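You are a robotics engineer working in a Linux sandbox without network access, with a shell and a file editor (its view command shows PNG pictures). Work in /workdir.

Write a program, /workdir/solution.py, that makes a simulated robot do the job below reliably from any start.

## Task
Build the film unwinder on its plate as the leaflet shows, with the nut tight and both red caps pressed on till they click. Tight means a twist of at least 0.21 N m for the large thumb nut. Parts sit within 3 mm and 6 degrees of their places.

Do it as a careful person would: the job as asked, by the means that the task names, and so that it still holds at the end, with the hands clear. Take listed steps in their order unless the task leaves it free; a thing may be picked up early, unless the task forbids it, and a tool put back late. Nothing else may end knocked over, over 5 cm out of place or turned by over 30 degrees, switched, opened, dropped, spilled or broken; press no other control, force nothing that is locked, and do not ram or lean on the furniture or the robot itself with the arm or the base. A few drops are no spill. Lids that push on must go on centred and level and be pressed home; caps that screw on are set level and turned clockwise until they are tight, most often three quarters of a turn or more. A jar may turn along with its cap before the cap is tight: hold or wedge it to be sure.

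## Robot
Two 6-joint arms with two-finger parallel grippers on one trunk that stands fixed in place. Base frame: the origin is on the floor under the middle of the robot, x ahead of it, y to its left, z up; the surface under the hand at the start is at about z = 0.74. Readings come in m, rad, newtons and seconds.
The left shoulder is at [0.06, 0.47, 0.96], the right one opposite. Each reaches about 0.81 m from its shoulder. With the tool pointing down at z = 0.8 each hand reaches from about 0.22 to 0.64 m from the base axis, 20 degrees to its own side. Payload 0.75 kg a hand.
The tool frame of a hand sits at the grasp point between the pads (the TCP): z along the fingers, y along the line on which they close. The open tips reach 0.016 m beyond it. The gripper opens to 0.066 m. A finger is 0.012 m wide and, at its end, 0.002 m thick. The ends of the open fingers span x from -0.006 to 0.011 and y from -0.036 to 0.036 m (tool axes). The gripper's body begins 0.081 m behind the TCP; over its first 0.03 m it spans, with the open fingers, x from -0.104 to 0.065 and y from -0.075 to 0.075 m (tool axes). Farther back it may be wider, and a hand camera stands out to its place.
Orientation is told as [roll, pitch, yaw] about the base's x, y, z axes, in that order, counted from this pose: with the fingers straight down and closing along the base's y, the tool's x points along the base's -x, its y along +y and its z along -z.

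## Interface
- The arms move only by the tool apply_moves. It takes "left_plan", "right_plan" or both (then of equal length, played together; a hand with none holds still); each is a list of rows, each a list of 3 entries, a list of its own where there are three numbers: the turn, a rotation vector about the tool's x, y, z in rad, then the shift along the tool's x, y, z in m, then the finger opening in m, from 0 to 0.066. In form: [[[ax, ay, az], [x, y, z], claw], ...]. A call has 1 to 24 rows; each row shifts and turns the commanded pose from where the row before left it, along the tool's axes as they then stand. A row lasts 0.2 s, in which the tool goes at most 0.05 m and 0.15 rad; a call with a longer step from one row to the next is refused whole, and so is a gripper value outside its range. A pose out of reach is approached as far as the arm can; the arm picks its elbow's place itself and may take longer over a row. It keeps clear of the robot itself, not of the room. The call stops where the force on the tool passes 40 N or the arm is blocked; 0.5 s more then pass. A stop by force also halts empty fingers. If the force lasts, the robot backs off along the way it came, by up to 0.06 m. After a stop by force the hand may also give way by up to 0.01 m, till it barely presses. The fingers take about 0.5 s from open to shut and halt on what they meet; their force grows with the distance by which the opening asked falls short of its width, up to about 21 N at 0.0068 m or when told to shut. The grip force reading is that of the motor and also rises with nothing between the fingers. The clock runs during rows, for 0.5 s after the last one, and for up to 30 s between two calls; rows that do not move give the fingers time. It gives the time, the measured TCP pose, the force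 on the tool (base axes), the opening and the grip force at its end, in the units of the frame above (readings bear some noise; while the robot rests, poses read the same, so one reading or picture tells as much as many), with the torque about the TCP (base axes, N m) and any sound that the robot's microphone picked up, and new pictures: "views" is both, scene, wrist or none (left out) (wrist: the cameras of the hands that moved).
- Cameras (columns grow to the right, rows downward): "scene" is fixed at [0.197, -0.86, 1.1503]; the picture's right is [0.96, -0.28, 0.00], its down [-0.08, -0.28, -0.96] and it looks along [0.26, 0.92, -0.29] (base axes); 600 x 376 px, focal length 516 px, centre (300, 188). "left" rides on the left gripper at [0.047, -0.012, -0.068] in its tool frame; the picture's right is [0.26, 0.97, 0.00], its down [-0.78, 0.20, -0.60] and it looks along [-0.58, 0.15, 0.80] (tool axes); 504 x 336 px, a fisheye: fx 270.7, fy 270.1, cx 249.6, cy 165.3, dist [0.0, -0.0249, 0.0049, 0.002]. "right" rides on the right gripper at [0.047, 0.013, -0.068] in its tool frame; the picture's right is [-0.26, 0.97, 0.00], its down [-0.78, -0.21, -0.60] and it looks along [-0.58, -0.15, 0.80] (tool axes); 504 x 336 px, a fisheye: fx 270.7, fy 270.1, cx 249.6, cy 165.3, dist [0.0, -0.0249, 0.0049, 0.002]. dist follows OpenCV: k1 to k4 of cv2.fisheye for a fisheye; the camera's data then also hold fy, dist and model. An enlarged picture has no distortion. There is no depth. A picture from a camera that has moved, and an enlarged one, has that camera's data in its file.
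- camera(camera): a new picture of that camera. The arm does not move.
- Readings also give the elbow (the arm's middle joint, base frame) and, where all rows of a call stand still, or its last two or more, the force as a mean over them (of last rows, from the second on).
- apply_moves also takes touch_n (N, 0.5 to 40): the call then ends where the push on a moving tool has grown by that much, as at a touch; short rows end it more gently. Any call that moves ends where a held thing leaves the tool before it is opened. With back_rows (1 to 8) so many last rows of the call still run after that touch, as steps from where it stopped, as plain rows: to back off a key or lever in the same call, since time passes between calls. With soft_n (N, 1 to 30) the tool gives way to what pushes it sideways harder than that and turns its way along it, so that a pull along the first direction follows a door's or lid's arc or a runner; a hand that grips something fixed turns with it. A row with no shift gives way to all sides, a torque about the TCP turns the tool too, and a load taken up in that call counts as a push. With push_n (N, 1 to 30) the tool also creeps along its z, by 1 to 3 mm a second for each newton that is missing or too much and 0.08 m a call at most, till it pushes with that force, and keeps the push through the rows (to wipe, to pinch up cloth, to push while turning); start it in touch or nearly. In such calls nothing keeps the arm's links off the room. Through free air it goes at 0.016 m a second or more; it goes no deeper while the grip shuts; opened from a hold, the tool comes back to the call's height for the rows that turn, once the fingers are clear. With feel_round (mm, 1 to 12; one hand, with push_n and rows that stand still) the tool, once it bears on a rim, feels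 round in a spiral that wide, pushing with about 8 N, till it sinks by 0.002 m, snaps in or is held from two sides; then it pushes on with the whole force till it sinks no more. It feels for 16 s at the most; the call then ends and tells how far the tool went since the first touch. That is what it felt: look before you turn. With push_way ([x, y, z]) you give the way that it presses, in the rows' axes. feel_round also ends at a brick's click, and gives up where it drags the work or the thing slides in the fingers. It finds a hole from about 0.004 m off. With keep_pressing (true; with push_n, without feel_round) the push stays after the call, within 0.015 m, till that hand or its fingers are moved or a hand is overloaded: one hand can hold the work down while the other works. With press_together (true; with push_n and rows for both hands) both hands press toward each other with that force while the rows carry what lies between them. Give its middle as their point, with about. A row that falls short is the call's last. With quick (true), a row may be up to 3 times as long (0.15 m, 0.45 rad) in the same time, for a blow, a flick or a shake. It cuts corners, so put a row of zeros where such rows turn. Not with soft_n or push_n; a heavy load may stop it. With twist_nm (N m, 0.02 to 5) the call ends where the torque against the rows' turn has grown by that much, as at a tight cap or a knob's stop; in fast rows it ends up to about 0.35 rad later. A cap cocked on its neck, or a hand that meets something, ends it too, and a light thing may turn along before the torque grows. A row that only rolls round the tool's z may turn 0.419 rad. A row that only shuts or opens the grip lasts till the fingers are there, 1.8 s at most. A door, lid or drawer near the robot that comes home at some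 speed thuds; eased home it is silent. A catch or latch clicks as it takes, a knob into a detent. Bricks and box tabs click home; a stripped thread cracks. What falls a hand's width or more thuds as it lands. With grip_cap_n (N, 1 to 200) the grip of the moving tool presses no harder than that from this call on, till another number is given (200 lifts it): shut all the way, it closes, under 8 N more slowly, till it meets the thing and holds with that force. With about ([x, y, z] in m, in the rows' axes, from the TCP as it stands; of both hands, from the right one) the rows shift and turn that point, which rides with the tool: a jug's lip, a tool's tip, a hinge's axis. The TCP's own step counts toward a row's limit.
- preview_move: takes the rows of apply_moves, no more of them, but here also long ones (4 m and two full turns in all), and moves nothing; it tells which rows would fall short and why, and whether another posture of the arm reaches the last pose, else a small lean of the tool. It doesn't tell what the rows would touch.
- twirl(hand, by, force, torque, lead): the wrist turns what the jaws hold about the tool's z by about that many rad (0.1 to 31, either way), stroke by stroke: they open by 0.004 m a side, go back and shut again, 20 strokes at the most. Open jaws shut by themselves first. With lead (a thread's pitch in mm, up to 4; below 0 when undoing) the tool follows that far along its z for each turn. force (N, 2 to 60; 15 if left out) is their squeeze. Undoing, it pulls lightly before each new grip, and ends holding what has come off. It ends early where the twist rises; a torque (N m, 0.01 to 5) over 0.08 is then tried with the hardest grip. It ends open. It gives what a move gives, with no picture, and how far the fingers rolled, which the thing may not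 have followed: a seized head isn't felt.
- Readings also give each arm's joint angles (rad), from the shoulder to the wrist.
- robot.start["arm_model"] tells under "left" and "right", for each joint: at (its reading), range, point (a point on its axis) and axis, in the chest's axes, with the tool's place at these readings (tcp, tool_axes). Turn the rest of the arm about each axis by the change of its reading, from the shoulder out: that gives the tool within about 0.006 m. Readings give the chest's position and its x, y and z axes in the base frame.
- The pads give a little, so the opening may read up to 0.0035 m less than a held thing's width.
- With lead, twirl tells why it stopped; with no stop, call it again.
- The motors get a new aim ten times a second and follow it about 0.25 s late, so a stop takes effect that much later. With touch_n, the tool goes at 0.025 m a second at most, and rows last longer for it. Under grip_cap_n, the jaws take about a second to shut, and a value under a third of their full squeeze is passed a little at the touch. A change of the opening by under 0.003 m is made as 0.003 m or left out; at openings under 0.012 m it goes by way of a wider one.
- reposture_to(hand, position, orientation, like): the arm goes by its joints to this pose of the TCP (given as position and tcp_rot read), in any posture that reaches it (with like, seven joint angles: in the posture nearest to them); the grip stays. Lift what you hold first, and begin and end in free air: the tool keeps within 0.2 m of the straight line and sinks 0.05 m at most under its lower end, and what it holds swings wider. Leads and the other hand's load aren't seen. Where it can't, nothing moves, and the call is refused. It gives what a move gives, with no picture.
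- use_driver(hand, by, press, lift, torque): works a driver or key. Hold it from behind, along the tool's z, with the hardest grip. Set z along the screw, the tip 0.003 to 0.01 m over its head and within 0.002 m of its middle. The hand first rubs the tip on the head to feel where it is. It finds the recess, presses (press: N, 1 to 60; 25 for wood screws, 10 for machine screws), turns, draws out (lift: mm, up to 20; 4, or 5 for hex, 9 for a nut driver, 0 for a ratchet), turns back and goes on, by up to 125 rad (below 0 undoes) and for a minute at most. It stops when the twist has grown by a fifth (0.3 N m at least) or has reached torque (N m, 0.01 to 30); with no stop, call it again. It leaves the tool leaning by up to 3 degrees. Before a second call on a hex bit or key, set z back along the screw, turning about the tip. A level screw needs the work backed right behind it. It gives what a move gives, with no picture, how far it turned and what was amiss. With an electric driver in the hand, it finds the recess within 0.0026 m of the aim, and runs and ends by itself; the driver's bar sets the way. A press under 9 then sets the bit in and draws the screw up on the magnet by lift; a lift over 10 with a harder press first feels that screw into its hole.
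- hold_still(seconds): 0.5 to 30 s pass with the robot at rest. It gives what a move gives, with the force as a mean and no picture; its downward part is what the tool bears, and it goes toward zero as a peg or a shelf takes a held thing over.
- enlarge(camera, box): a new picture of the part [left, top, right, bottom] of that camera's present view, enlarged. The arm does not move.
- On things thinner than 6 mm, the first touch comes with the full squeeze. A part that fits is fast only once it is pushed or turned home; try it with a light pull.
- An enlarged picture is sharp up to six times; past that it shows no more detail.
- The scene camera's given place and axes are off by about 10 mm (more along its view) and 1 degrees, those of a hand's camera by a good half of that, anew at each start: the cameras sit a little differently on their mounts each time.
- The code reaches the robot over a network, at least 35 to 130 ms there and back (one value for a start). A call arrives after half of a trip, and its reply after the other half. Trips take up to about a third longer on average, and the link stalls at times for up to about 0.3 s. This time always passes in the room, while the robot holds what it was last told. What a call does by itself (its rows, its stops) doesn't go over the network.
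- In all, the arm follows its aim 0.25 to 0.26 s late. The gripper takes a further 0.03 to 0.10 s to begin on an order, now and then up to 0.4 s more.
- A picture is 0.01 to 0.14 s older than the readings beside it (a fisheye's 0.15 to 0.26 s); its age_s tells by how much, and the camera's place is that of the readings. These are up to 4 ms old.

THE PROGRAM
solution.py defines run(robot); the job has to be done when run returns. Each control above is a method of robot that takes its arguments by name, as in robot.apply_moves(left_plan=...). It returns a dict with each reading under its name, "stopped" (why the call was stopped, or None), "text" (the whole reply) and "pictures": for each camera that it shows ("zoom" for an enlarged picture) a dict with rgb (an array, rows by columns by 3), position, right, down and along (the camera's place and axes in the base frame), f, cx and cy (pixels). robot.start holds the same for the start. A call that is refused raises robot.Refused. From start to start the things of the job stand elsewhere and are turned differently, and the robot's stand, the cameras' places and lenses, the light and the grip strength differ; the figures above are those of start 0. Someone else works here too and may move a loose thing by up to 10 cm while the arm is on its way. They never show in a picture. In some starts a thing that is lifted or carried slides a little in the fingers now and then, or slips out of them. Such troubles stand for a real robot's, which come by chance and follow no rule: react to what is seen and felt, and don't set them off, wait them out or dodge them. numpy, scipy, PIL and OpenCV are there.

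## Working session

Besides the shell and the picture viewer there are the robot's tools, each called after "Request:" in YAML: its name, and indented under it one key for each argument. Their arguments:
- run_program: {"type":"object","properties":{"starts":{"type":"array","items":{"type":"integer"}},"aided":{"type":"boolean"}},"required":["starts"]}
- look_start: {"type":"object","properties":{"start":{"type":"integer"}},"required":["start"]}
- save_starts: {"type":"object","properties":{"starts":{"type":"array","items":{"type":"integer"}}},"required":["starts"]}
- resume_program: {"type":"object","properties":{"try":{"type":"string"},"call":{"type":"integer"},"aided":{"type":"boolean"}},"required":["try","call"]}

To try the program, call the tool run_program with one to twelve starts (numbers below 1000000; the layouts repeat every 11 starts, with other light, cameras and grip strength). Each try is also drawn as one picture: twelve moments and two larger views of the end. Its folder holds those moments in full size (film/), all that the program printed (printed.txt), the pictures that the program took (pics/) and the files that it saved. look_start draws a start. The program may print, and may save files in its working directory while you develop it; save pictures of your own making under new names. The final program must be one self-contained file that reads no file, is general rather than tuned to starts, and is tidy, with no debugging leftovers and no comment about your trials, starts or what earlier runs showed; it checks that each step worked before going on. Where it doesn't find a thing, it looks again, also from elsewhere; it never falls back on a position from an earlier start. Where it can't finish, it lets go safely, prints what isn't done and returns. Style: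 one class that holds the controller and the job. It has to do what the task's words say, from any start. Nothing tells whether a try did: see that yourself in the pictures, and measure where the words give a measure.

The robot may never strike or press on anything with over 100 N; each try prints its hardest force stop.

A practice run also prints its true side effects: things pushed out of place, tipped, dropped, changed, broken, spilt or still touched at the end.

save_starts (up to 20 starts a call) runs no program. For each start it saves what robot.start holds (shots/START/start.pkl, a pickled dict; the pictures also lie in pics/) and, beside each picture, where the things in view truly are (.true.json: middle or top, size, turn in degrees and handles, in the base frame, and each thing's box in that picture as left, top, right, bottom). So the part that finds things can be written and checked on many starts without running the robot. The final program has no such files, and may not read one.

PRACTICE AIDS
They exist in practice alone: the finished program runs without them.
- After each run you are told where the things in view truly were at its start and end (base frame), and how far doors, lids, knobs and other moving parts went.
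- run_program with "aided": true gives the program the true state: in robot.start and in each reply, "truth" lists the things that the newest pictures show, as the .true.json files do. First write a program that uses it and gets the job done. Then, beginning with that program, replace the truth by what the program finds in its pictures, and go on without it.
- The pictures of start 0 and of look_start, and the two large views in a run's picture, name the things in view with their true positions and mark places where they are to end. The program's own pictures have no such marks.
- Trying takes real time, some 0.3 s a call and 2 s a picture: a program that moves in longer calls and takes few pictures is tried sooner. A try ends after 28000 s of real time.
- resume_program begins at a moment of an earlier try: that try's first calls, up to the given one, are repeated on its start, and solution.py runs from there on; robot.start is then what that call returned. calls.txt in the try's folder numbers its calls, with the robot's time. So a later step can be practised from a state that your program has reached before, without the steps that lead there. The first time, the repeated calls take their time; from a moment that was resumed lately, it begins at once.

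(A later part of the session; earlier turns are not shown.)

```bash
cd /workdir && cat src/f_ctrl.py
```

```text
class Unfinished(Exception):
    """A step of the job can't be done."""


class UnwinderBuilder:
    """The controller of both arms and the job that they do."""

    def __init__(self, robot):
        self.robot = robot
        self.reading = robot.start
        self.arms = {hand: self.make_arm(hand) for hand in HANDS}
        self.sounds = []
        self.plate = None
        self.black_side = None
        self.sightings = []
        self.parts, self.mistaken, self.clutter = [], [], None

    # ------------------------------------------------------------------------------------------- readings

    def make_arm(self, hand):
        start = self.robot.start
        model = start["arm_model"][hand]
        chest = pose(start["chest position"], np.array(start["chest axes"]).T)
        arm = SimpleNamespace(hand=hand, rest=np.array(model["at"])[JOINTS], limits=np.array(model["range"])[JOINTS])
        arm.points = carried(chest, np.array(model["point"])[JOINTS])
        arm.axes = unit(np.array(model["axis"])[JOINTS] @ chest[:3, :3].T)
        arm.rest_tool = chest @ pose(model["tcp"], self.squared(np.array(model["tool_axes"]).T))
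        arm.shoulder = arm.points[SHOULDER]
        arm.calibration = np.zeros(len(CALIBRATION_SPREAD))
        arm.mount = inverse(self.read_tool(arm)) @ self.read_camera(start["pictures"][hand])
        arm.angles = arm.rest
        self.read_joints(arm)
        arm.aim, arm.way, arm.opening = arm.angles.copy(), np.zeros(6), FULL_OPENING
        arm.side, arm.parked, arm.load = np.sign(arm.shoulder[1]), False, None
        return arm

    @staticmethod
    def squared(axes):
        left, _, right = np.linalg.svd(axes)
        return left @ right

    def read_tool(self, arm):
        roll, pitch, yaw = self.reading[arm.hand + "_tcp_rot"]
        axes = rotation([0, 0, yaw]) @ rotation([0, pitch, 0]) @ rotation([roll, 0, 0]) @ DOWNWARD
        return pose(self.reading[arm.hand + "_position"], axes)

    def read_camera(self, picture):
        axes = np.array([picture["right"], picture["down"], picture["along"]]).T
        return pose(picture["position"], self.squared(axes))

    def read_joints(self, arm):
        """The joint angles, from the pose reading, which is finer than their own."""
        coarse = np.array(self.reading[arm.hand + "_joint angles"])[JOINTS]
        arm.angles = solve_joints(lambda angles: forward(arm, angles), self.read_tool(arm), coarse)

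    def width(self, arm):
        return self.reading[arm.hand + "_opening"]

    def force(self, arm):
        return np.array(self.reading[arm.hand + "_wrist_force"])

    def tool(self, arm):
        """Where the tool truly is."""
        return deflected(arm, arm.angles, arm.calibration)[0]

    def joints_for(self, arm, goal, near):
        return solve_joints(lambda angles: deflected(arm, angles, arm.calibration), goal, near)

    # --------------------------------------------------------------------------------------------- motion

    def send(self, arm, aims, opening=None):
        """Commands a series of joint aims, one row each unless a step is too long. False if the arm stopped."""
        if opening is not None:
            arm.opening = float(np.clip(opening, 0, FULL_OPENING))
        rows, last = [], forward(arm, arm.aim)[0]
        for aim in aims:
            goal = forward(arm, aim)[0]
            step = gap(goal, last)
            only_roll = np.abs(aim - arm.aim)[:5].max() < 1e-9
            count = int(max(np.linalg.norm(step[:3]) / 0.049, np.linalg.norm(step[3:]) / (0.3 if only_roll else 0.148)))
            for _ in range(count + 1):
                part = step / (count + 1)
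                rows.append([(part[3:] @ last[:3, :3]).tolist(), (part[:3] @ last[:3, :3]).tolist(), arm.opening])
                last = nudged(last, part)
            arm.aim, last = aim, goal
        for first in range(0, len(rows), 24):
            self.reading = self.robot.apply_moves(**{arm.hand + "_plan": rows[first:first + 24]})
            self.hear()
            for each in self.arms.values():
                self.read_joints(each)
            if self.reading["stopped"] or any("out of reach" in key for key in self.reading):
                arm.aim, arm.way = arm.angles.copy(), np.zeros(6)
                return False
        return True

    def hear(self):
        pass

    def wait(self, seconds):
        self.reading = self.robot.hold_still(seconds=seconds)
        for each in self.arms.values():
            self.read_joints(each)

    def follow(self, arm, path, opening=None, afresh=False):
        """Takes the joints along a path of angles. Each aim leads its joint to the edge of the dead band.

        A lead that has built up is kept while its joint keeps its way, unless the path starts afresh.
        """
        aims, lead, last = [], arm.aim - arm.angles, arm.angles
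        if afresh:
            lead = np.clip(lead, *USUAL_LEADS)
        for angles in path:
            moving = np.abs(angles - last) > 4e-4
            way = np.where(moving, np.sign(angles - last), arm.way)
            lead = lead + PLAY * (way - arm.way)
            if moving[SHOULDER]:
                edge = SHOULDER_LEADS[int(way[SHOULDER] > 0)]
                lead[SHOULDER] = edge if afresh else way[SHOULDER] * max(way[SHOULDER] * lead[SHOULDER], 0.8 * abs(edge))
            aims.append(np.clip(angles + np.clip(lead, *LARGEST_LEADS), *arm.limits.T))
            arm.way, last = way, angles
        return self.send(arm, aims, opening)

    def within_reach(self, arm, goal):
        """The goal, drawn in towards the shoulder as far as the arm's length demands."""
        wrist = carried(goal, (0, 0, -WRIST_TO_TCP)) - arm.shoulder
        excess = np.linalg.norm(wrist[:2]) - np.sqrt(LONGEST_REACH ** 2 - wrist[2] ** 2)
        return nudged(goal, np.r_[-max(excess, 0) * unit(wrist[:2]), 0, 0, 0, 0])

    def glide(self, arm, goals, pace=0.035, opening=None):
        """Moves the tool through the goals on straight lines, at most pace a row, easing in and out."""
        path, tool, angles = [], self.tool(arm), arm.angles
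        for goal in goals:
            step = gap(goal, tool)
            count = int(max(np.linalg.norm(step[:3]) / pace, np.linalg.norm(step[3:]) / 0.12) * 1.2) + 1
            for share in np.arange(1, count + 1) / count:
                eased = share - 0.2 * np.sin(2 * np.pi * share) / (2 * np.pi)
                angles = self.joints_for(arm, self.within_reach(arm, nudged(tool, step * eased)), angles)
                path.append(angles)
            tool = goal
        return self.follow(arm, path, opening, True)

    def miss(self, arm, goal, point):
        """How far a point of the tool, and the tool's axes, are from where the goal puts them."""
        return gap(self.within_reach(arm, goal) @ pose(point), self.tool(arm) @ pose(point))

    def correct(self, arm, miss, point):
        """One small step that takes out a miss, above all its sideways part, sparing joints a turn round."""
        tool, axes, points = deflected(arm, arm.angles, arm.calibration)
        weights = 1 / np.array([0.2 * MM, 0.2 * MM, 1.0 * MM, 0.006, 0.006, 0.02])
        matrix = jacobian(axes, points, carried(tool, point)) * weights[:, None]
        free = np.ones(6, bool)
        for _ in range(3):
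            step = np.zeros(6)
            step[free] = np.linalg.solve(matrix[:, free].T @ matrix[:, free] + 400 * np.eye(free.sum()),
                                         matrix[:, free].T @ (miss * weights))
            futile = (step * arm.way < 0) & (np.abs(step) < LEAST_TURN_ROUND)
            if not futile.any():
                break
            free &= ~futile
        return self.follow(arm, [arm.angles + step])

    def trim(self, arm, miss, point):
        """Takes out a small sideways miss with the wrist, which has the least friction."""
        tool, axes, points = deflected(arm, arm.angles, arm.calibration)
        shares = np.array([0.1, 0, 0, 1, 1, 0])
        matrix = jacobian(axes, points, carried(tool, point))[:2] * shares
        step = shares * (matrix.T @ np.linalg.solve(matrix @ matrix.T + 1e-5 * np.eye(2), miss[:2]))
        step[(step * arm.way < 0) & (np.abs(step) < LEAST_TURN_ROUND)] = 0
        return self.follow(arm, [arm.angles + step])

    def settle(self, arm, goal, point, sideways=0.4 * MM, above=1.0 * MM, below=3.0 * MM, tries=14):
        """Closes in on a goal, if possible from above, until a point of the tool is within the tolerances."""
        for _ in range(tries):
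            miss = self.miss(arm, goal, point)
            off, level = np.linalg.norm(miss[:2]), -above < miss[2] < below
            if not level or off > 2.5 * MM or np.linalg.norm(miss[3:5]) > 0.025:
                miss[2] = 0 if level else miss[2] + (0.5 * above if miss[2] < 0 else 0)
                self.correct(arm, 0.8 * miss, point)
            elif off > sideways:
                self.trim(arm, 0.8 * miss, point)
            else:
                return True
        return False

    def set_opening(self, arm, opening):
        self.send(arm, [arm.aim] * 2, opening)

    # ---------------------------------------------------------------------------------- pictures, calibration

    def look(self, arm, box):
        """An enlarged picture by the arm's camera, with the camera's true place."""
        self.wait(0.5)
        picture = self.robot.enlarge(camera=arm.hand, box=[int(value) for value in box])["pictures"]["zoom"]
        read = self.read_camera(picture) @ inverse(arm.mount)
        view = SimpleNamespace(arm=arm, image=cv2.GaussianBlur(np.float32(picture["rgb"]), (0, 0), 0.8),
                               focal=picture["f"], centre=np.array([picture["cx"], picture["cy"]]),
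                               angles=solve_joints(lambda angles: forward(arm, angles), read, arm.angles),
                               opening=self.width(arm))
        return self.locate(view)

    @staticmethod
    def true_mount(arm, calibration):
        return nudged(arm.mount, calibration[11:])

    def locate(self, view):
        view.tool = deflected(view.arm, view.angles, view.arm.calibration)[0]
        view.camera = view.tool @ self.true_mount(view.arm, view.arm.calibration)
        return view

    def note_sighting(self, view, fit, of_plate):
        """Keeps a fit as evidence for the calibration."""
        turn = np.kron(np.eye(2), (np.eye(4) if of_plate else view.tool)[:3, :3])
        covariance = np.linalg.inv(turn.T @ fit.information @ turn + np.eye(6))
        floor = np.diag(np.square([0.2 * MM] * 3 + [0.001] * 3)) * (1 if of_plate else 4)
        self.sightings.append(SimpleNamespace(
            arm=view.arm, angles=view.angles, of_plate=of_plate, seen=inverse(view.camera) @ fit.frame,
            weight=np.linalg.cholesky(np.linalg.inv(covariance + floor)).T))

    def sight_fingers(self, view):
        known = any(each.arm is view.arm and not each.of_plate for each in self.sightings)
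        fit = fit_model(view, lambda eye: finger_edges(view.opening), view.tool, [0.007] * 3 + [0.007] * 3,
                        (8, 4, 3) if known else (60, 40, 20, 10, 5, 3), lambda points: np.zeros(len(points), bool))
        if fit.share > 0.5:
            self.note_sighting(view, fit, False)
            self.calibrate()
            self.locate(view)
        return fit.share > 0.5

    def fit_plate(self, view, guess, spans):
        return fit_model(view, lambda eye: plate_edges(eye, self.black_side), guess,
                         [0.02] * 3 + [0.06] * 3, spans, lambda points: self.hidden(view, points))

    def sight_plate(self, view, guess, spans):
        fit = self.fit_plate(view, guess, spans)
        good = fit.share > 0.5 and fit.count > 50
        if good:
            self.note_sighting(view, fit, True)
            self.calibrate()
            self.locate(view)
        return good

    def calibrate(self):
        """Fits the plate's place and both arms' unknowns to all sightings so far."""
        size = len(CALIBRATION_SPREAD)
        for _ in range(3):
            plate = np.eye(4) if self.plate is None else self.plate
            unknowns = np.concatenate([np.zeros(4)] + [arm.calibration for arm in self.arms.values()])
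            unknowns[2] = 0 if self.plate is None else plate[2, 3] - TABLE - PLATE_THICKNESS
            normal = np.diag(1 / np.square(np.r_[1, 1, 0.005, 1, CALIBRATION_SPREAD, CALIBRATION_SPREAD]))
            pull = -normal @ unknowns
            for each in self.sightings:
                columns = np.r_[:4, 4 + size * HANDS.index(each.arm.hand) + np.arange(size)]
                miss, matrix = self.sighting_miss(each, plate)
                miss, matrix = each.weight @ miss, each.weight @ matrix
                trust = 1 / (1 + miss @ miss / 30)
                normal[np.ix_(columns, columns)] += trust * matrix.T @ matrix
                pull[columns] -= trust * matrix.T @ miss
            step = np.linalg.solve(normal, pull)
            if self.plate is not None:
                self.plate = nudged(plate, np.r_[step[:3], 0, 0, step[3]])
            for arm, change in zip(self.arms.values(), step[4:].reshape(2, size)):
                arm.calibration = arm.calibration + change

    def sighting_miss(self, sighting, plate):
        """By how much a sighting disagrees with the calibration, and how that changes with the unknowns."""
        arm = sighting.arm
        mount = self.true_mount(arm, arm.calibration)
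        tool, axes, points = deflected(arm, sighting.angles, arm.calibration)
        base = tool if sighting.of_plate else np.eye(4)
        camera = base @ mount
        seen = camera @ sighting.seen
        matrix = np.zeros((6, 4 + len(CALIBRATION_SPREAD)))
        matrix[:3, -6:-3] = base[:3, :3]
        matrix[:, -3:] = jacobian(base[:3, :3].T, camera[:3, 3], seen[:3, 3])
        if not sighting.of_plate:
            return gap(seen, np.eye(4)), matrix
        levers = -np.cross(axes, carried(tool, (0, 0, -0.1)) - points)[:, 2]
        matrix[[0, 1, 2, 5], [0, 1, 2, 3]] = -1
        matrix[:, 4:10] = jacobian(axes, points, seen[:3, 3])
        matrix[:, 10:15] = matrix[:, 5:10] * levers[1:]
        return gap(seen, plate), matrix
```

```bash
cd /workdir && cat src/g_job.py
```

```text
    # ----------------------------------------------------------------------------------------------- survey

    def look_at(self, arm, place, radius):
        """A close picture of a place."""
        local = carried(inverse(self.tool(arm) @ self.true_mount(arm, arm.calibration)), place)
        middle = FISHEYE_CENTRE + FISHEYE_FOCAL * np.arctan2(np.hypot(*local[:2]), local[2]) * unit(local[:2])
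        half = min(FISHEYE_FOCAL * np.arctan2(radius, np.linalg.norm(local)), 200)
        middle = np.clip(middle, 30, 2 * FISHEYE_CENTRE - 30)
        room = np.minimum(np.minimum(middle, 2 * FISHEYE_CENTRE - middle), half)
        return self.look(arm, np.r_[middle - room, middle + room])

    def hidden(self, view, points, but=None):
        """Which points the fingers, or parts other than the given one, hide in a view."""
        hidden = behind_fingers(view, points)
        for part in self.parts:
            if part is not but and part.frame is not None:
                to_part = inverse(view.tool @ part.held if part is view.arm.load else part.frame)
                hidden |= behind_part(part.kind, carried(to_part, view.camera[:3, 3]), carried(to_part, points), 1.5 * MM)
        return hidden

    def rise(self, arm, height):
        """Straight up, unless the tool is that high already."""
        tool = self.tool(arm)
        if tool[2, 3] < height - 5 * MM:
            self.glide(arm, [raised(tool, height - tool[2, 3])])

    def park(self, arm):
        if not arm.parked:
            self.rise(arm, 0.93)
            self.glide(arm, [pose((0.27, 0.35 * arm.side, 1.0), tool_axes(-0.4 * arm.side, 0))], 0.045)
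            arm.parked = True

    def engage(self, arm):
        """Clears the bench for one arm."""
        for other in self.arms.values():
            if other is not arm:
                self.park(other)
        arm.parked = False

    def overview(self, shift):
        """Pictures of the whole bench from both hands."""
        views = []
        for arm in sorted(self.arms.values(), key=lambda each: each.parked):
            self.rise(arm, 0.93)
            for x, lean in ((0.3, 0.0), (0.44, 0.1)):
                place = (x + shift[0], 0.15 * arm.side - 0.05 + shift[1], 1.04)
                self.glide(arm, [pose(place, tool_axes(-0.1 * arm.side, lean))], 0.045, FULL_OPENING)
                views.append(self.look(arm, (70, 0, 430, 200)))
            arm.parked = False
        return views

    def locate_plate(self, views):
        """Finds the plate's outline in the overview, and from close by which way round it lies."""
        for view in views:
            self.sight_fingers(view)
        score, guess, view = max((find_plate(self.locate(view), BENCH_AREA) + (view,) for view in views),
                                 key=lambda each: each[0])
        if score < 0.5:
            return False
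        guess = self.fit_plate(view, guess, (16, 8, 4)).frame
        for arm in sorted(self.arms.values(), key=lambda each: np.linalg.norm(guess[:3, 3] - each.shoulder)):
            view = self.view_plate(arm, guess, *PLATE_VIEWS[0])
            frame, side = find_black_mark(view, self.fit_plate(view, guess, (40, 20, 10, 5, 3)).frame)
            if frame is not None:
                self.black_side = side
                self.plate = turned_to(np.r_[frame[:2, 3], TABLE + PLATE_THICKNESS], bearing(frame[:3, 0]))
                if self.sight_plate(view, frame, (8, 4, 3)):
                    return True
                self.plate = self.black_side = None
        return False

    def view_plate(self, arm, plate, turn, lean, height, opening):
        self.engage(arm)
        axes = tool_axes(bearing(plate[:3, 3] - arm.shoulder) + turn, lean)
        sight = unit(axes @ (-0.22, 0, 1))
        goal = holding(arm.mount[:3, 3], axes, plate[:3, 3] + sight * (height + 0.06 - plate[2, 3]) / sight[2])
        self.glide(arm, [raised(goal, height - goal[2, 3])], opening=opening)
        view = self.look(arm, (85, 0, 415, 240))
        self.sight_fingers(view)
        return view

    def calibrate_arm(self, arm):
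        views = []
        for posture in PLATE_VIEWS + PLATE_VIEWS:
            view = self.view_plate(arm, self.plate, *posture)
            if self.sight_plate(view, self.plate, (40, 20, 10, 5, 3)):
                views.append(view)
            if len(views) == len(PLATE_VIEWS):
                return views
        raise Unfinished(f"the {arm.hand} arm could not be calibrated on the plate")

    def take_stock(self, views):
        """Finds the loose parts in the views, and maps what else stands on the bench."""
        views = [self.locate(view) for view in views]
        loose = [part for part in self.parts if not part.fitted]
        found = []
        for part in loose:
            part.frame = None
            if all(kind is not part.kind for _, _, kind in found):
                found += [(score, frame, part.kind) for score, frame in find_parts(views, part.kind, BENCH_AREA)]
        for score, frame, kind in sorted(found, key=lambda each: -each[0] - 4 * each[2].radius):
            place = frame[:3, 3]
            wanting = [part for part in loose if part.kind is kind and part.frame is None]
            taken = [(part.frame[:3, 3], max(part.kind.radius, kind.radius)) for part in self.parts if part.frame is not None]
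            taken += [(at, 15 * MM) for each, at in self.mistaken if each is kind]
            if (wanting and place[0] > PLATFORM_EDGE and not self.on_plate(place)
                    and all(np.linalg.norm((place - at)[:2]) > radius for at, radius in taken)):
                wanting[0].frame = frame
        self.clutter = np.full(bench_map(views[0], BENCH_AREA, TABLE, CELL)[1].shape, TABLE, np.float32)
        known = cv2.dilate(self.heights(), disc_of(10 * MM)) > TABLE + MM
        self.clutter = clutter_heights(views, known)

    def on_plate(self, place):
        return (np.abs(carried(inverse(self.plate), place)[:2]) < PLATE_HALF).all()

    def heights(self, but=None, post=None):
        """A map of how high things stand, without one part and the post that it goes on."""
        heights = self.clutter.copy()
        heights[:cell_of((PLATFORM_EDGE - 4 * MM, 0))[0]] = PLATFORM_TOP
        corners = carried(self.plate, np.array([(-1, -1, 0), (1, -1, 0), (1, 1, 0), (-1, 1, 0)]) * (*PLATE_HALF, 0))
        cv2.fillConvexPoly(heights, np.int32(cell_of(corners)[::-1]).T.copy(), float(self.plate[2, 3]))
        for at, top in [(SPINDLE_AT, SPINDLE_TOP)] + [(at, POST_TOP) for at in POSTS_AT]:
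            if at != post:
                add_cylinder(heights, carried(self.plate, (*at, 0)), 5 * MM, self.plate[2, 3] + top)
        for part in self.parts:
            if part is not but and part.frame is not None and not (part.fitted and part.post == post):
                for radius, _, top in part.kind.solid:
                    add_cylinder(heights, part.frame[:3, 3], radius, part.frame[2, 3] + top)
        return heights

    def survey(self):
        """Finds the plate and the parts, and calibrates both arms."""
        for shift in SURVEY_SHIFTS:
            views = self.overview(shift)
            if self.locate_plate(views):
                break
        else:
            raise Unfinished("the plate was not found")
        for arm in sorted(self.arms.values(), key=lambda each: each.parked):
            views += self.calibrate_arm(arm)
        black, white = POSTS_AT[self.black_side], POSTS_AT[1 - self.black_side]
        steps = [(WASHER, SPINDLE_AT, 0), (HUB, SPINDLE_AT, 8), (ROLL, SPINDLE_AT, 11), (DISC, SPINDLE_AT, 41),
                 (NUT, SPINDLE_AT, 56), (WHITE_ROLLER, white, 0), (BLACK_ROLLER, black, 0),
                 (CAP, white, 45), (CAP, black, 45)]
        self.parts = [SimpleNamespace(kind=kind, post=post, level=level * MM, frame=None, held=None, fitted=False)
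                      for kind, post, level in steps]
        self.take_stock(views)

    # --------------------------------------------------------------------------------------------- handling

    def seat(self, part):
        return carried(self.plate, (*part.post, part.level))

    def plan(self, part):
        """How to take a part to its seat or, if no one grip reaches both, to a free place on the way."""
        def costs(place, post=None):
            top = self.plate[2, 3] + SPINDLE_TOP + 8 * MM if post else CARRY_HEIGHT
            return grip_costs(self.arms.values(), part.kind, place, max(top - place[2], 0), self.heights(part, post))

        taking, leaving = costs(part.frame[:3, 3]), costs(self.seat(part), part.post)
        if part.kind is NUT:
            leaving = {way: np.max([np.roll(row, shift) for shift in range(-3, 4)], axis=0) for way, row in leaving.items()}
        best = best_transfer(taking, leaving)
        best.stop = None
        if best.cost > RELAY_COST:
            room = cv2.distanceTransform(np.uint8(self.heights(part) < TABLE + MM), cv2.DIST_L2, 5) * CELL
            stops = np.array([(x, y, TABLE) for x in np.arange(0.29, 0.5, 0.02) for y in np.arange(-0.3, 0.21, 0.02)])
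            stops = stops[room[cell_of(stops)] > part.kind.radius + 15 * MM]
            for stop in stops[::len(stops) // 30 + 1]:
                between = costs(stop)
                first = best_transfer(taking, between)
                first.cost, first.stop = first.cost + best_transfer(between, leaving).cost + RELAY_COST / 2, stop
                best = min(best, first, key=lambda each: each.cost)
        return best

    def lower(self, arm, goal, point, step, slack=0.0):
        """Lowers the tool onto the goal, steering a point of it on the way. False if it meets something first.

        Sideways misses within the slack are left alone: there a post does the guiding.
        """
        free, easy = [], arm.aim
        for _ in range(60):
            miss = self.miss(arm, goal, point)
            if miss[2] > -0.5 * MM:
                return True
            off = np.linalg.norm(miss[:2])
            down = min(step, -miss[2], max(-0.5 * miss[2], 2 * MM))
            self.correct(arm, np.r_[0.6 * miss[:2] * max(1 - slack / off, 0), -down, 0.6 * miss[3:]], point)
            push = self.force(arm)[2]
            sunk = self.miss(arm, goal, point)[2] - miss[2]
            if sunk > 0.5 * down:
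                free.append(push)
                easy = arm.aim
            elif push > (np.median(free) if free else FRICTION_PUSH) + TOUCH:
                self.send(arm, [easy])
                return False
        return False

    def measure(self, arm, part):
        """Finds a loose part in a close picture, to a fraction of a millimetre."""
        kind = part.kind
        view = self.look_at(arm, carried(part.frame, (0, 0, kind.height / 2)), kind.radius + kind.height / 2 + 25 * MM)
        x, y = part.frame[:2, 3]
        found = find_parts([view], kind, (x - 0.09, x + 0.09, y - 0.09, y + 0.09))
        guesses = [part.frame] + [frame for _, frame in found if np.linalg.norm(frame[:2, 3] - (x, y)) < 0.03]
        fit = max((fit_part(view, kind, guess, [0.01, 0.01, 0.003, 0.015, 0.015, 0.001], 10 * MM,
                            lambda points: behind_fingers(view, points)) for guess in guesses), key=lambda each: each.count)
        if fit.share > 0.65 and fit.count > 40:
            part.frame = pose(fit.frame[:3, 3])
        return fit.share > 0.65 and fit.count > 40

    def pick(self, arm, part, plan):
        """Grips a part and lifts it. False if it isn't where it was thought to be, or isn't held."""
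        kind, grip = part.kind, grip_pose(part.kind, plan.lean, plan.side)
        pad, over = (0, 0, TIP_Z), kind.depth + 22 * MM

        def goal():
            return turned_to(part.frame[:3, 3], plan.taking) @ grip

        self.engage(arm)
        self.rise(arm, TRAVEL_HEIGHT)
        self.glide(arm, [raised(goal(), TRAVEL_HEIGHT - goal()[2, 3])], 0.045, finger_gap(kind))
        self.glide(arm, [raised(goal(), over + 8 * MM)])
        self.settle(arm, raised(goal(), over), pad, 3 * MM, 4 * MM, 4 * MM)
        if not self.measure(arm, part):
            self.mistaken.append((kind, part.frame[:3, 3]))
            part.frame = None
            return False
        self.settle(arm, raised(goal(), over - 8 * MM), pad, 1.5 * MM, 3 * MM, 8 * MM)
        self.lower(arm, goal(), pad, 6 * MM)
        if self.miss(arm, goal(), pad)[2] < -3 * MM:
            return False
        self.settle(arm, goal(), pad, 1.0 * MM, 3 * MM, 3 * MM, 4)
        self.set_opening(arm, kind.width - SQUEEZE)
        arm.load, part.held = part, inverse(self.tool(arm)) @ turned_to(part.frame[:3, 3], plan.taking)
        part.held[1, 3] += (inverse(grip)[1, 3] - part.held[1, 3])
        if self.holds(arm):
            self.rise(arm, self.tool(arm)[2, 3] + CARRY_HEIGHT - TABLE)
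        return self.holds(arm)

    def holds(self, arm):
        return abs(self.width(arm) + 1.5 * MM - arm.load.kind.width) < 3 * MM

    def gauge(self, arm):
        """Measures how the part sits between the fingers."""
        part, kind = arm.load, arm.load.kind
        view = self.look_at(arm, carried(self.tool(arm) @ part.held, (0, 0, kind.height / 2)),
                            kind.radius + kind.height / 2 + 12 * MM)
        fit = fit_part(view, kind, view.tool @ part.held, [0.002] * 3 + [0.04, 0.04, 0.001], 4 * MM,
                       lambda points: behind_fingers(view, points))
        if fit.share > 0.6:
            part.held = inverse(view.tool) @ fit.frame
        return fit.share > 0.6

    def carrying(self, arm, place, heading):
        """The tool pose that stands the held part upright at a place."""
        return turned_to(place, heading) @ inverse(arm.load.held)

    def carry(self, arm, place, heading):
        foot = arm.load.held[:3, 3]
        self.glide(arm, [self.carrying(arm, np.r_[place[:2], max(CARRY_HEIGHT, place[2])], heading)])
        self.settle(arm, self.carrying(arm, place, heading), foot, 2 * MM, 3 * MM, 3 * MM)

    def release(self, arm):
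        part = arm.load
        part.frame = self.tool(arm) @ part.held
        self.set_opening(arm, part.kind.width + 12 * MM)
        arm.load = None
        tool = self.tool(arm)
        self.glide(arm, [raised(tool, 8 * MM), raised(tool, 30 * MM)], 0.01)

    def thread_on(self, arm, part, heading):
        """Lowers the held part over its post. True once it rests on its seat."""
        top = SPINDLE_TOP if part.post == SPINDLE_AT else POST_TOP

        def over(level):
            return self.carrying(arm, carried(self.plate, (*part.post, level)), heading)

        self.carry(arm, carried(self.plate, (*part.post, top + 10 * MM)), heading)
        self.sight_plate(self.look_at(arm, self.plate[:3, 3], 0.13), self.plate, (8, 4, 3))
        if not self.holds(arm) or not self.gauge(arm):
            return False
        foot = part.held[:3, 3]
        self.settle(arm, over(top + 5 * MM), foot, 1.0 * MM, 2 * MM, 4 * MM)
        self.lower(arm, over(max(top - 20 * MM, part.level - 4 * MM)), foot, 2.5 * MM, 0.2 * MM)
        self.lower(arm, over(part.level - 4 * MM), foot, 5 * MM, 1.0 * MM)
        return self.miss(arm, over(part.level), foot)[2] > -2.5 * MM
```

```bash
cd /workdir && cat src/c_edges.py src/d_maps.py src/e_plan.py
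```

```text
# ------------------------------------------------------------------------------------ fitting models to edges

def project(view, points):
    local = carried(inverse(view.camera), points)
    return local[..., :2] / np.maximum(local[..., 2:], 1e-4) * view.focal + view.centre


def sample(image, pixels, outside=0):
    grid = np.float32(pixels - 0.5)
    return cv2.remap(image, grid[..., 0], grid[..., 1], cv2.INTER_LINEAR, borderValue=outside)


def brightness(colour):
    return (colour[..., 0] + colour[..., 1] + colour[..., 2]) / 3


def blueness(colour):
    return (colour[..., 2] - colour[..., 0]) / (brightness(colour) + 20)


def tinted(colours, tints):
    """Which colours lie in one of the boxes."""
    hue, saturation, value = np.moveaxis(cv2.cvtColor(np.float32(colours) / 255, cv2.COLOR_RGB2HSV), 2, 0)
    hue = (hue + 60) % 360 - 60
    return np.any([(box[0] <= hue) & (hue <= box[1]) & (box[2] <= saturation) & (saturation <= box[3])
                   & (box[4] <= value) & (value <= box[5] + 0.01) for box in tints], axis=0)


def line_edge(start, end, outward, count, test):
    """An edge is its sample points, their tangents, their outward sides and a test of the colours across it."""
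    start, end = np.asarray(start, float), np.asarray(end, float)
    points = start + (end - start) * (np.arange(count)[:, None] + 0.5) / count
    return points, np.tile(unit(end - start), (count, 1)), np.tile(np.asarray(outward, float), (count, 1)), test


def arc_edge(middle, radius, count, test, first=0.0, last=2 * np.pi):
    angles = first + (last - first) * (np.arange(count) + 0.5) / count
    outward = np.c_[np.cos(angles), np.sin(angles), np.zeros(count)]
    return np.asarray(middle) + radius * outward, np.cross(UP, outward), outward, test


def facing_arc(middle, radius, eye):
    """First and last angle of the side of an upright cylinder that faces the eye."""
    towards = eye[:2] - np.asarray(middle)[:2]
    half = np.arccos(min(radius / max(np.linalg.norm(towards), 1e-9), 1.0))
    return bearing(towards) - half, bearing(towards) + half


def flank_edges(middle, radius, low, high, eye, count, test):
    """The two outlines of an upright cylinder."""
    first, last = facing_arc(middle, radius, eye)
    edges = []
    for angle in (first, last) if last - first > 1 else ():
        outward = np.array([np.cos(angle), np.sin(angle), 0])
        foot = np.r_[middle[:2], 0] + radius * outward
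        edges.append(line_edge(foot + low * UP, foot + high * UP, outward, count, test))
    return edges


def plate_edges(eye, black_side):
    """The plate's outline and, once it is known which way round it lies, its marks and the posts' flanks."""
    def outline(inner, outer):
        return (blueness(inner) < 0.22) & (brightness(inner) > 50) & (blueness(outer) > blueness(inner) + 0.22)

    def darker(inner, outer):
        return (brightness(inner) < 0.8 * brightness(outer)) & (np.abs(blueness(outer)) < 0.22)

    def lighter(inner, outer):
        ratio = brightness(outer) / (brightness(inner) + 1)
        return (ratio < 0.96) & (ratio > 0.5) & (np.abs(blueness(outer)) < 0.22)

    edges = []
    for axis, sign in ((0, -1), (0, 1), (1, -1), (1, 1)):
        outward, along = sign * np.eye(3)[axis], PLATE_HALF[1 - axis] * np.eye(3)[1 - axis]
        bevel = 1.7 * MM if eye @ outward > PLATE_HALF[axis] else 0.55 * MM
        middle = outward * PLATE_HALF[axis] - bevel * UP
        edges.append(line_edge(middle - along, middle + along, outward, 36 - 12 * axis, outline))
    if black_side is not None:
        for side, at in enumerate(POSTS_AT):
            edges.append(arc_edge((*at, 0), MARK_RADIUS, 36, darker if side == black_side else lighter))
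            edges += flank_edges(at, 3.95 * MM, 3 * MM, 42 * MM, eye, 8, darker)
        edges += flank_edges(SPINDLE_AT, 5.95 * MM, 3 * MM, 47 * MM, eye, 14, darker)
    return edges


def finger_edges(opening):
    def outline(inner, outer):
        return (brightness(inner) < 80) & (brightness(outer) > brightness(inner) + 25)

    edges, length = [], 28 * MM
    for side in (-1, 1):
        back, front = (np.array([x, side * opening / 2, TIP_Z]) for x in TIP_X)
        corner = front + (0, side * TIP_THICKNESS, 0)
        edges += [line_edge(back + (MM, 0, 0), front - (MM, 0, 0), (0, -0.3 * side, 1), 10, outline),
                  line_edge(back, back + length * np.array([-SPREAD_BACK, side * SPREAD_IN, -1]),
                            (-0.3, -side, 0), 20, outline),
                  line_edge(corner, corner + length * np.array([SPREAD_FRONT, side * SPREAD_OUT, -1]),
                            (1, 0.3 * side, 0.5), 20, outline)]
    return edges


def part_edges(kind, eye, strict):
    """A part's outline and bore; unless strict, also the edges that lie between two of its own faces."""
    def outline(inner, outer):
        return tinted(inner, kind.tints) & ~(strict & tinted(outer, kind.tints))

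    def bore(inner, outer):
        return tinted(outer, CARD if kind is ROLL else kind.tints) & (
            ~tinted(inner, kind.tints + CARD) | (brightness(inner) < (0.8 if strict else 1.0) * brightness(outer)))

    def core(inner, outer):
        return tinted(inner, CARD) & ~tinted(outer, CARD)

    edges = [arc_edge((0, 0, height), radius, 48, core) for radius, height in kind.rims]
    if kind.bore and eye[2] > kind.height:
        edges.append(arc_edge((0, 0, kind.height), kind.bore, 32, bore))
    for radius, low, high in kind.solid:
        first, last = facing_arc((0, 0), radius, eye)
        if kind.smooth and high - low > MM and low == 0:
            edges += [arc_edge((0, 0, high), radius, 32, outline, last, first + 2 * np.pi),
                      arc_edge((0, 0, low), radius, 24, outline, first, last)]
            if high - low > 5 * MM:
                edges += flank_edges((0, 0), radius, low + MM, high - MM, eye, int(2 + (high - low) / (3 * MM)), outline)
                edges += [] if strict else [arc_edge((0, 0, high), radius, 24, outline, first, last)]
        elif not strict or not kind.smooth:
            edges.append(arc_edge((0, 0, high), radius, 40, outline))
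    shown = [~behind_part(kind, eye, points, -0.3 * MM) for points, *_ in edges]
    return [(points[keep], tangents[keep], outward[keep], test)
            for (points, tangents, outward, test), keep in zip(edges, shown) if keep.any()]


def behind_part(kind, eye, points, margin, bore=0):
    """Which points a part hides from the eye, all in the part's frame; with bore, not those seen in its mouth."""
    hidden = np.any([behind_cylinder(eye, points, radius + margin, low - margin, high + margin)
                     for radius, low, high in kind.solid], axis=0)
    return hidden & ~behind_cylinder(eye, points, bore - margin, kind.height - MM, kind.height) if bore else hidden


def behind_fingers(view, points, margin=0.7 * MM):
    """Which points the camera's own fingers hide."""
    shape = points.shape[:-1]
    to_tool = inverse(view.tool)
    eye = carried(to_tool, view.camera[:3, 3])
    rays = carried(to_tool, points.reshape(-1, 3)) - eye
    hidden = np.zeros(len(rays), bool)
    for side in (-1, 1):
        half = view.opening / 2
        faces = np.array([(0, 0, 1, TIP_Z), (0, 0, -1, 0.085),
                          (1, 0, SPREAD_FRONT, TIP_X[1] + SPREAD_FRONT * TIP_Z),
                          (-1, 0, SPREAD_BACK, SPREAD_BACK * TIP_Z - TIP_X[0]),
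                          (0, side, SPREAD_OUT, half + TIP_THICKNESS + SPREAD_OUT * TIP_Z),
                          (0, -side, -SPREAD_IN, -half - SPREAD_IN * TIP_Z)])
        closing = rays @ faces[:, :3].T
        crossing = (faces[:, 3] + margin - faces[:, :3] @ eye) / np.where(closing == 0, 1e-12, closing)
        enter = np.where(closing < 0, crossing, 0).max(axis=1)
        hidden |= enter < np.minimum(np.where(closing >= 0, crossing, 1).min(axis=1), 1)
    return hidden.reshape(shape)


def behind_cylinder(eye, points, radius, low, high):
    """Which points an upright cylinder about the origin hides from the eye."""
    rays = points - eye
    square = np.maximum((rays[..., :2] ** 2).sum(axis=-1), 1e-12)
    nearest = -(rays[..., :2] @ eye[:2]) / square
    inside = nearest ** 2 - (eye[:2] @ eye[:2] - radius ** 2) / square
    half = np.sqrt(np.maximum(inside, 0))
    rise = np.where(rays[..., 2] == 0, 1e-12, rays[..., 2])
    levels = np.array([(low - eye[2]) / rise, (high - eye[2]) / rise])
    enter = np.maximum(np.maximum(nearest - half, levels.min(axis=0)), 0)
    return (inside > 0) & (enter < np.minimum(np.minimum(nearest + half, levels.max(axis=0)), 1))


def match_edges(view, frame, edges, span, hidden):
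    """Searches across each visible sample of the edges, span pixels either way, for the edge in the picture."""
    matches, offsets = [], np.arange(-span, span + 1)
    for local, tangents, outward, test in edges:
        points = carried(frame, local)
        pixels = project(view, points)
        normals = unit(project(view, carried(frame, local + 1e-4 * tangents)) - pixels)[:, ::-1] * (1, -1)
        outwards = project(view, carried(frame, local + 1e-4 * outward)) - pixels
        normals *= np.where((normals * outwards).sum(axis=1) < 0, -1, 1)[:, None]
        visible = (pixels > 4).all(axis=1) & (pixels < np.array(view.image.shape[1::-1]) - 4).all(axis=1)
        visible &= ~hidden(points)
        if not visible.any():
            continue
        local, pixels, normals = local[visible], pixels[visible], normals[visible]
        probes = pixels[:, None] + normals[:, None] * np.arange(-span - 3, span + 4)[:, None]
        colours = sample(view.image, np.clip(probes, 0.5, np.array(view.image.shape[1::-1]) - 0.5))
        contrast = np.linalg.norm(colours[:, 2:] - colours[:, :-2], axis=2)
        before, here, after = contrast[:, 1:-3], contrast[:, 2:-2], contrast[:, 3:-1]
        merit = here * ((here >= before) & (here >= after) & test(colours[:, :-6], colours[:, 6:]))
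        merit *= np.exp(-0.5 * (offsets / (0.8 * span)) ** 2)
        best = (np.arange(len(local)), merit.argmax(axis=1))
        fraction = 0.5 * (before - after)[best] / np.minimum((before + after - 2 * here)[best], -1e-6)
        matches.append((local, pixels + normals * (offsets[best[1]] + fraction)[:, None], normals, merit[best] > 4))
    if not matches:
        return np.zeros((0, 3)), np.zeros((0, 2)), np.zeros((0, 2)), np.zeros(0, bool)
    return [np.concatenate(column) for column in zip(*matches)]


def fit_model(view, edges_for, guess, spread, spans, hidden):
    """Moves a rigid model from its guessed frame onto the picture's edges, coarse to fine.

    Gives the frame, what the picture tells of it (inverse covariance), and how many and what share of the
    visible samples lie on an edge.
    """
    frame, prior = guess, np.diag(1 / np.square(spread))
    fit = SimpleNamespace(frame=guess, information=np.zeros((6, 6)), count=0, share=0.0)
    for span in spans:
        eye = carried(inverse(frame), view.camera[:3, 3])
        local, pixels, normals, found = match_edges(view, frame, edges_for(eye), span, hidden)
        if found.sum() < 8:
            return SimpleNamespace(frame=guess, information=np.zeros((6, 6)), count=0, share=0.0)
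        local, pixels, normals = local[found], pixels[found], normals[found]
        for scale in np.maximum(span / np.array([2, 3, 5, 7, 7]), 0.5):
            misses, matrix = slope(lambda step: ((project(view, carried(nudged(frame, step), local)) - pixels)
                                                 * normals).sum(axis=1), np.zeros(6))
            weighted = matrix.T / (scale ** 2 + misses ** 2) / 4
            fit.information = weighted @ matrix
            frame = nudged(frame, np.linalg.solve(fit.information + prior,
                                                  prior @ gap(guess, frame) - weighted @ misses))
        fit.frame, fit.count = frame, int((np.abs(misses) < max(1.2, view.focal / 500)).sum())
        fit.share = fit.count / len(found)
    return fit


def fit_part(view, kind, guess, spread, span, hidden):
    """Fits a part that may lie up to span, in metres, from where it is guessed to be."""
    pixels = span * view.focal / np.linalg.norm(guess[:3, 3] - view.camera[:3, 3])
    spans = [int(each) for each in pixels * 0.5 ** np.array([0, 0, 1, 2, 3, 4]) if each > 5] + [5]
    rough = fit_model(view, lambda eye: part_edges(kind, eye, True), guess, spread, spans, hidden)
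    return fit_model(view, lambda eye: part_edges(kind, eye, False), rough.frame, spread, (4, 3), hidden)


# ------------------------------------------------------------------------------------------ finding things

def bench_map(view, area, height, cell):
    """The picture laid flat on a level plane: colours, and where the picture shows that plane at all."""
    xs, ys = np.arange(area[0], area[1], cell), np.arange(area[2], area[3], cell)
    points = np.dstack([*np.meshgrid(xs, ys, indexing="ij"), np.full((len(xs), len(ys)), height)])
    pixels = project(view, points)
    seen = (pixels > 1).all(axis=2) & (pixels < np.array(view.image.shape[1::-1]) - 1).all(axis=2)
    seen[seen] = ~behind_fingers(view, points[seen], 3 * MM)
    return sample(view.image, np.clip(pixels, -9, 9999)), seen


def mean_under(kernel, mask, seen):
    """Mean of a mask under a kernel at every cell, and the share of the kernel that is seen there."""
    kernel = np.float32(kernel) / kernel.sum()
    share = cv2.filter2D(np.float32(seen), -1, kernel, borderType=cv2.BORDER_CONSTANT)
    total = cv2.filter2D(np.float32(mask * seen), -1, kernel, borderType=cv2.BORDER_CONSTANT)
    return total / np.maximum(share, 1e-3), share


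def find_plate(view, area, cell=4 * MM):
    """Best place for a grey rectangle of the plate's size on the blue bench: score and frame."""
    colours, seen = bench_map(view, area, TABLE + PLATE_THICKNESS, cell)
    grey = (np.abs(blueness(colours)) < 0.22) & (brightness(colours) > 60)
    bench = blueness(colours) > 0.3
    xs, ys = np.meshgrid(*[np.arange(-35, 36) * cell] * 2, indexing="ij")
    best = (0.0, None)
    for heading in np.radians(np.arange(-90, 90, 5)):
        beyond = np.maximum(np.abs(xs * np.cos(heading) + ys * np.sin(heading)) - PLATE_HALF[0],
                            np.abs(ys * np.cos(heading) - xs * np.sin(heading)) - PLATE_HALF[1])
        inner, share = mean_under(beyond < 0, grey, seen)
        outer, _ = mean_under((beyond > 0) & (beyond < 20 * MM), bench, seen)
        score = inner * outer * np.minimum(share / 0.8, 1)
        i, j = np.unravel_index(score.argmax(), score.shape)
        if score[i, j] > best[0]:
            best = (score[i, j], pose((area[0] + i * cell, area[2] + j * cell, TABLE + PLATE_THICKNESS),
                                      rotation(heading * UP)))
    return best


def find_black_mark(view, plate):
    """The plate's frame turned so that the posts lie at its -y end, and which of them has the black mark."""
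    choices = []
    for frame in (plate, plate @ pose(axes=rotation(np.pi * UP))):
        for side, at in enumerate(POSTS_AT):
            ring = carried(frame, arc_edge((*at, 0), 0.65 * MARK_RADIUS, 24, None)[0])
            shown = ring[~behind_fingers(view, ring, 4 * MM)]
            if len(shown) > 12:
                choices.append((np.median(brightness(sample(view.image, project(view, shown)[None]))), frame, side))
    choices.sort(key=lambda choice: choice[0])
    if len(choices) < 3 or choices[0][0] > 0.65 * choices[1][0]:
        return None, None
    return choices[0][1:]


def outline_scores(kind, stance, eye, colours, seen):
    """How well a part that stands at each cell of a map explains the colours in and around its outline."""
    reach = int((kind.radius + 2 * kind.height + 8 * MM) / CELL)
    steps = np.arange(-reach, reach + 1) * CELL
    to_part = inverse(stance)
    cells = carried(to_part, np.dstack([*np.meshgrid(steps, steps, indexing="ij"), np.zeros((len(steps),) * 2)]))
    eye = carried(to_part, eye)
    inside = behind_part(kind, eye, cells, -1 * MM, kind.bore)
    around = behind_part(kind, eye, cells, 7 * MM) & ~behind_part(kind, eye, cells, 2 * MM)
    own = tinted(colours, kind.tints)
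    inner, share = mean_under(inside, own, seen)
    outer, ring = mean_under(around, np.where(tinted(colours, BENCH), 1, np.where(own, 0, 0.4)), seen)
    return inner * outer ** 2 * np.minimum(np.minimum(share, ring) / 0.5, 1)


def find_parts(views, kind, area, stance=np.eye(4)):
    """Frames in which the views show a part on the bench, with their scores, best first.

    The stance is the part's frame as it rests on a level plane at the origin.
    """
    least, pad = 0.4 * (kind.radius ** 2 - kind.bore ** 2) / CELL ** 2, int((kind.radius + kind.height) / CELL) + 8
    sharp = broad = weights = 0
    for view in views:
        colours, seen = bench_map(view, area, TABLE, CELL)
        scores = np.zeros(seen.shape, np.float32)
        _, _, blobs, middles = cv2.connectedComponentsWithStats(np.uint8(tinted(colours, kind.tints) & seen))
        for (left, top, wide, high, size), (j, i) in zip(blobs[1:], middles[1:]):
            if size > least:
                window = np.s_[max(top - pad, 0):top + high + pad, max(left - pad, 0):left + wide + pad]
                eye = view.camera[:3, 3] - (area[0] + i * CELL, area[2] + j * CELL, TABLE)
                scores[window] = np.maximum(scores[window],
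                                            outline_scores(kind, stance, eye, colours[window], seen[window]))
        weight = np.clip(2 * cv2.blur(np.float32(seen), (pad, pad)) - 1, 0, 1) ** 2
        sharp, weights = sharp + weight * scores, weights + weight
        broad = broad + weight * cv2.dilate(scores, np.ones((7, 7)))
    scores = broad / np.maximum(weights, 0.3)
    merit = scores + 0.5 * sharp / np.maximum(weights, 0.3)
    peaks = np.argwhere((merit >= cv2.dilate(merit, np.ones((15, 15)))) & (scores > 0.25))
    found = [(scores[i, j], pose((area[0] + i * CELL, area[2] + j * CELL, TABLE)) @ stance) for i, j in peaks]
    return sorted(found, key=lambda each: -each[0])


# ------------------------------------------------------------------------------------------ choosing grips

def cell_of(points):
    """Row and column in a map of the bench."""
    size = np.ceil(np.diff(BENCH_AREA)[::2] / CELL - 1e-6).astype(int)
    cells = np.clip(np.rint((np.asarray(points)[..., :2] - BENCH_AREA[::2]) / CELL).astype(int), 0, size - 1)
    return cells[..., 0], cells[..., 1]


def disc_of(radius):
    return cv2.getStructuringElement(cv2.MORPH_ELLIPSE, (2 * round(radius / CELL) + 1,) * 2)


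def add_cylinder(heights, middle, radius, top):
    row, column = cell_of(middle)
    outline = cv2.circle(np.zeros(heights.shape, np.uint8), (int(column), int(row)), round(radius / CELL), 1, -1)
    heights[outline > 0] = np.maximum(heights[outline > 0], top)


def clutter_heights(views, known):
    """Guessed heights of what stands on the bench besides the known things: the broader, the taller."""
    bare = shown = False
    for view in views:
        colours, seen = bench_map(view, BENCH_AREA, TABLE, CELL)
        bare, shown = bare | seen & tinted(colours, BENCH), shown | seen
    taken = np.uint8(shown & ~bare & ~known)
    taken[:cell_of((PLATFORM_EDGE + 0.07, 0))[0]] = 0
    inside = cv2.distanceTransform(taken, cv2.DIST_L2, 3) * CELL
    broad = cv2.dilate(inside, disc_of(14 * MM))
    return np.float32(TABLE + taken * np.where(broad > 12 * MM, 0.05 + 1.5 * np.minimum(inside, 0.15), 0.012))


def finger_gap(kind):
    """The opening with which the fingers go down around a part."""
    return kind.width + 16 * MM


def hand_points(opening):
    """Points on the underside of the hand, in the tool frame."""
    points = [(x, side * y, TIP_Z - back) for side in (-1, 1) for back in np.array([0, 10, 25, 45, 70, 95]) * MM
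              for x in (TIP_X[0] - SPREAD_BACK * back, TIP_X[1] + SPREAD_FRONT * back)
              for y in (opening / 2, opening / 2 + TIP_THICKNESS + SPREAD_OUT * back)]
    for first, last, half, low, high in HAND_BOXES:
        ys = np.linspace(-half, half, int(half / (6 * MM)) + 1)
        points += [(x, y, high) for x in np.linspace(first, last, 4) for y in ys] + [(last, y, low) for y in ys]
    return np.array(points)


def grip_pose(kind, lean, side):
    """The tool's pose in the frame of a part that it grips, heading along that frame's x."""
    axes = tool_axes(0, lean)
    pad = np.array([np.mean(TIP_X) + 4 * MM * np.sin(lean), 0, TIP_Z])
    lowest = min(axes[2, 0] * (x - pad[0]) for x in TIP_X)
    return holding(pad, axes, (0, side * kind.offset, kind.height - kind.depth - lowest))


def turned_to(place, heading):
    return pose(place, rotation(heading * UP))


def posture_costs(arm, tools):
    """How awkward tool poses are: near the end of the arm's reach, or with the wrist straight or twisted."""
    fingers = tools[:, :3, 2]
    wrist = tools[:, :3, 3] - WRIST_TO_TCP * fingers - arm.shoulder
    reach, azimuth = np.linalg.norm(wrist, axis=1), bearing(wrist.T)
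    fold = np.arccos(np.clip((reach ** 2 + FOREARM ** 2 - UPPER_ARM ** 2) / (2 * reach * FOREARM), -1, 1))
    dip = fold - np.arcsin(wrist[:, 2] / reach)
    bend = -np.sin(dip) * (fingers[:, 0] * np.cos(azimuth) + fingers[:, 1] * np.sin(azimuth)) - np.cos(dip) * fingers[:, 2]
    twist = np.abs((bearing(tools[:, :3, 1].T) - np.pi / 2 - azimuth + np.pi) % (2 * np.pi) - np.pi)
    cost = 0.4 * twist + np.maximum(reach - LONGEST_REACH + 0.025, 0) * 40 + np.maximum(0.55 - bend, 0) * 4
    return np.where((reach < LONGEST_REACH - 4 * MM) & (reach > 0.25) & (bend > 0.3) & (twist < 2.0), cost, np.inf)


def grip_costs(arms, kind, place, rise, heights):
    """The cost of each heading for each way to hold a part at a place, from which it has to rise that far.

    The ways are keyed by hand, lean and the side on which the fingers take an off-centre grip.
    """
    near, wide = (cv2.dilate(heights, disc_of(margin)) for margin in (4 * MM, 12 * MM))
    frames = np.array([turned_to(place, heading) for heading in HEADINGS])
    hand, costs = hand_points(finger_gap(kind)), {}
    for lean in LEANS:
        for side in (-1, 1) if kind.offset else (0,):
            tools = frames @ grip_pose(kind, lean, side)
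            points = np.einsum("hij,pj->hpi", tools[:, :3, :3], hand) + tools[:, None, :3, 3]
            crowding = sum(weight * np.maximum(level[cell_of(points)] + margin - points[..., 2], 0).max(axis=1)
                           for level, margin, weight in ((near, 0, 1500), (wide, 6 * MM, 60)))
            for arm in arms:
                posture = np.maximum(posture_costs(arm, tools), posture_costs(arm, tools + (pose(rise * UP) - np.eye(4))))
                costs[arm.hand, lean, side] = crowding + posture + abs(lean - 0.05)
    return costs


def best_transfer(taking, leaving):
    """The cheapest way to hold a part at both ends of a transfer, with its cost and both headings."""
    way = min(taking, key=lambda each: taking[each].min() + leaving[each].min())
    return SimpleNamespace(hand=way[0], lean=way[1], side=way[2], cost=taking[way].min() + leaving[way].min(),
                           taking=HEADINGS[taking[way].argmin()], leaving=HEADINGS[leaving[way].argmin()],
                           headings=HEADINGS[leaving[way] < leaving[way].min() + 2])
```

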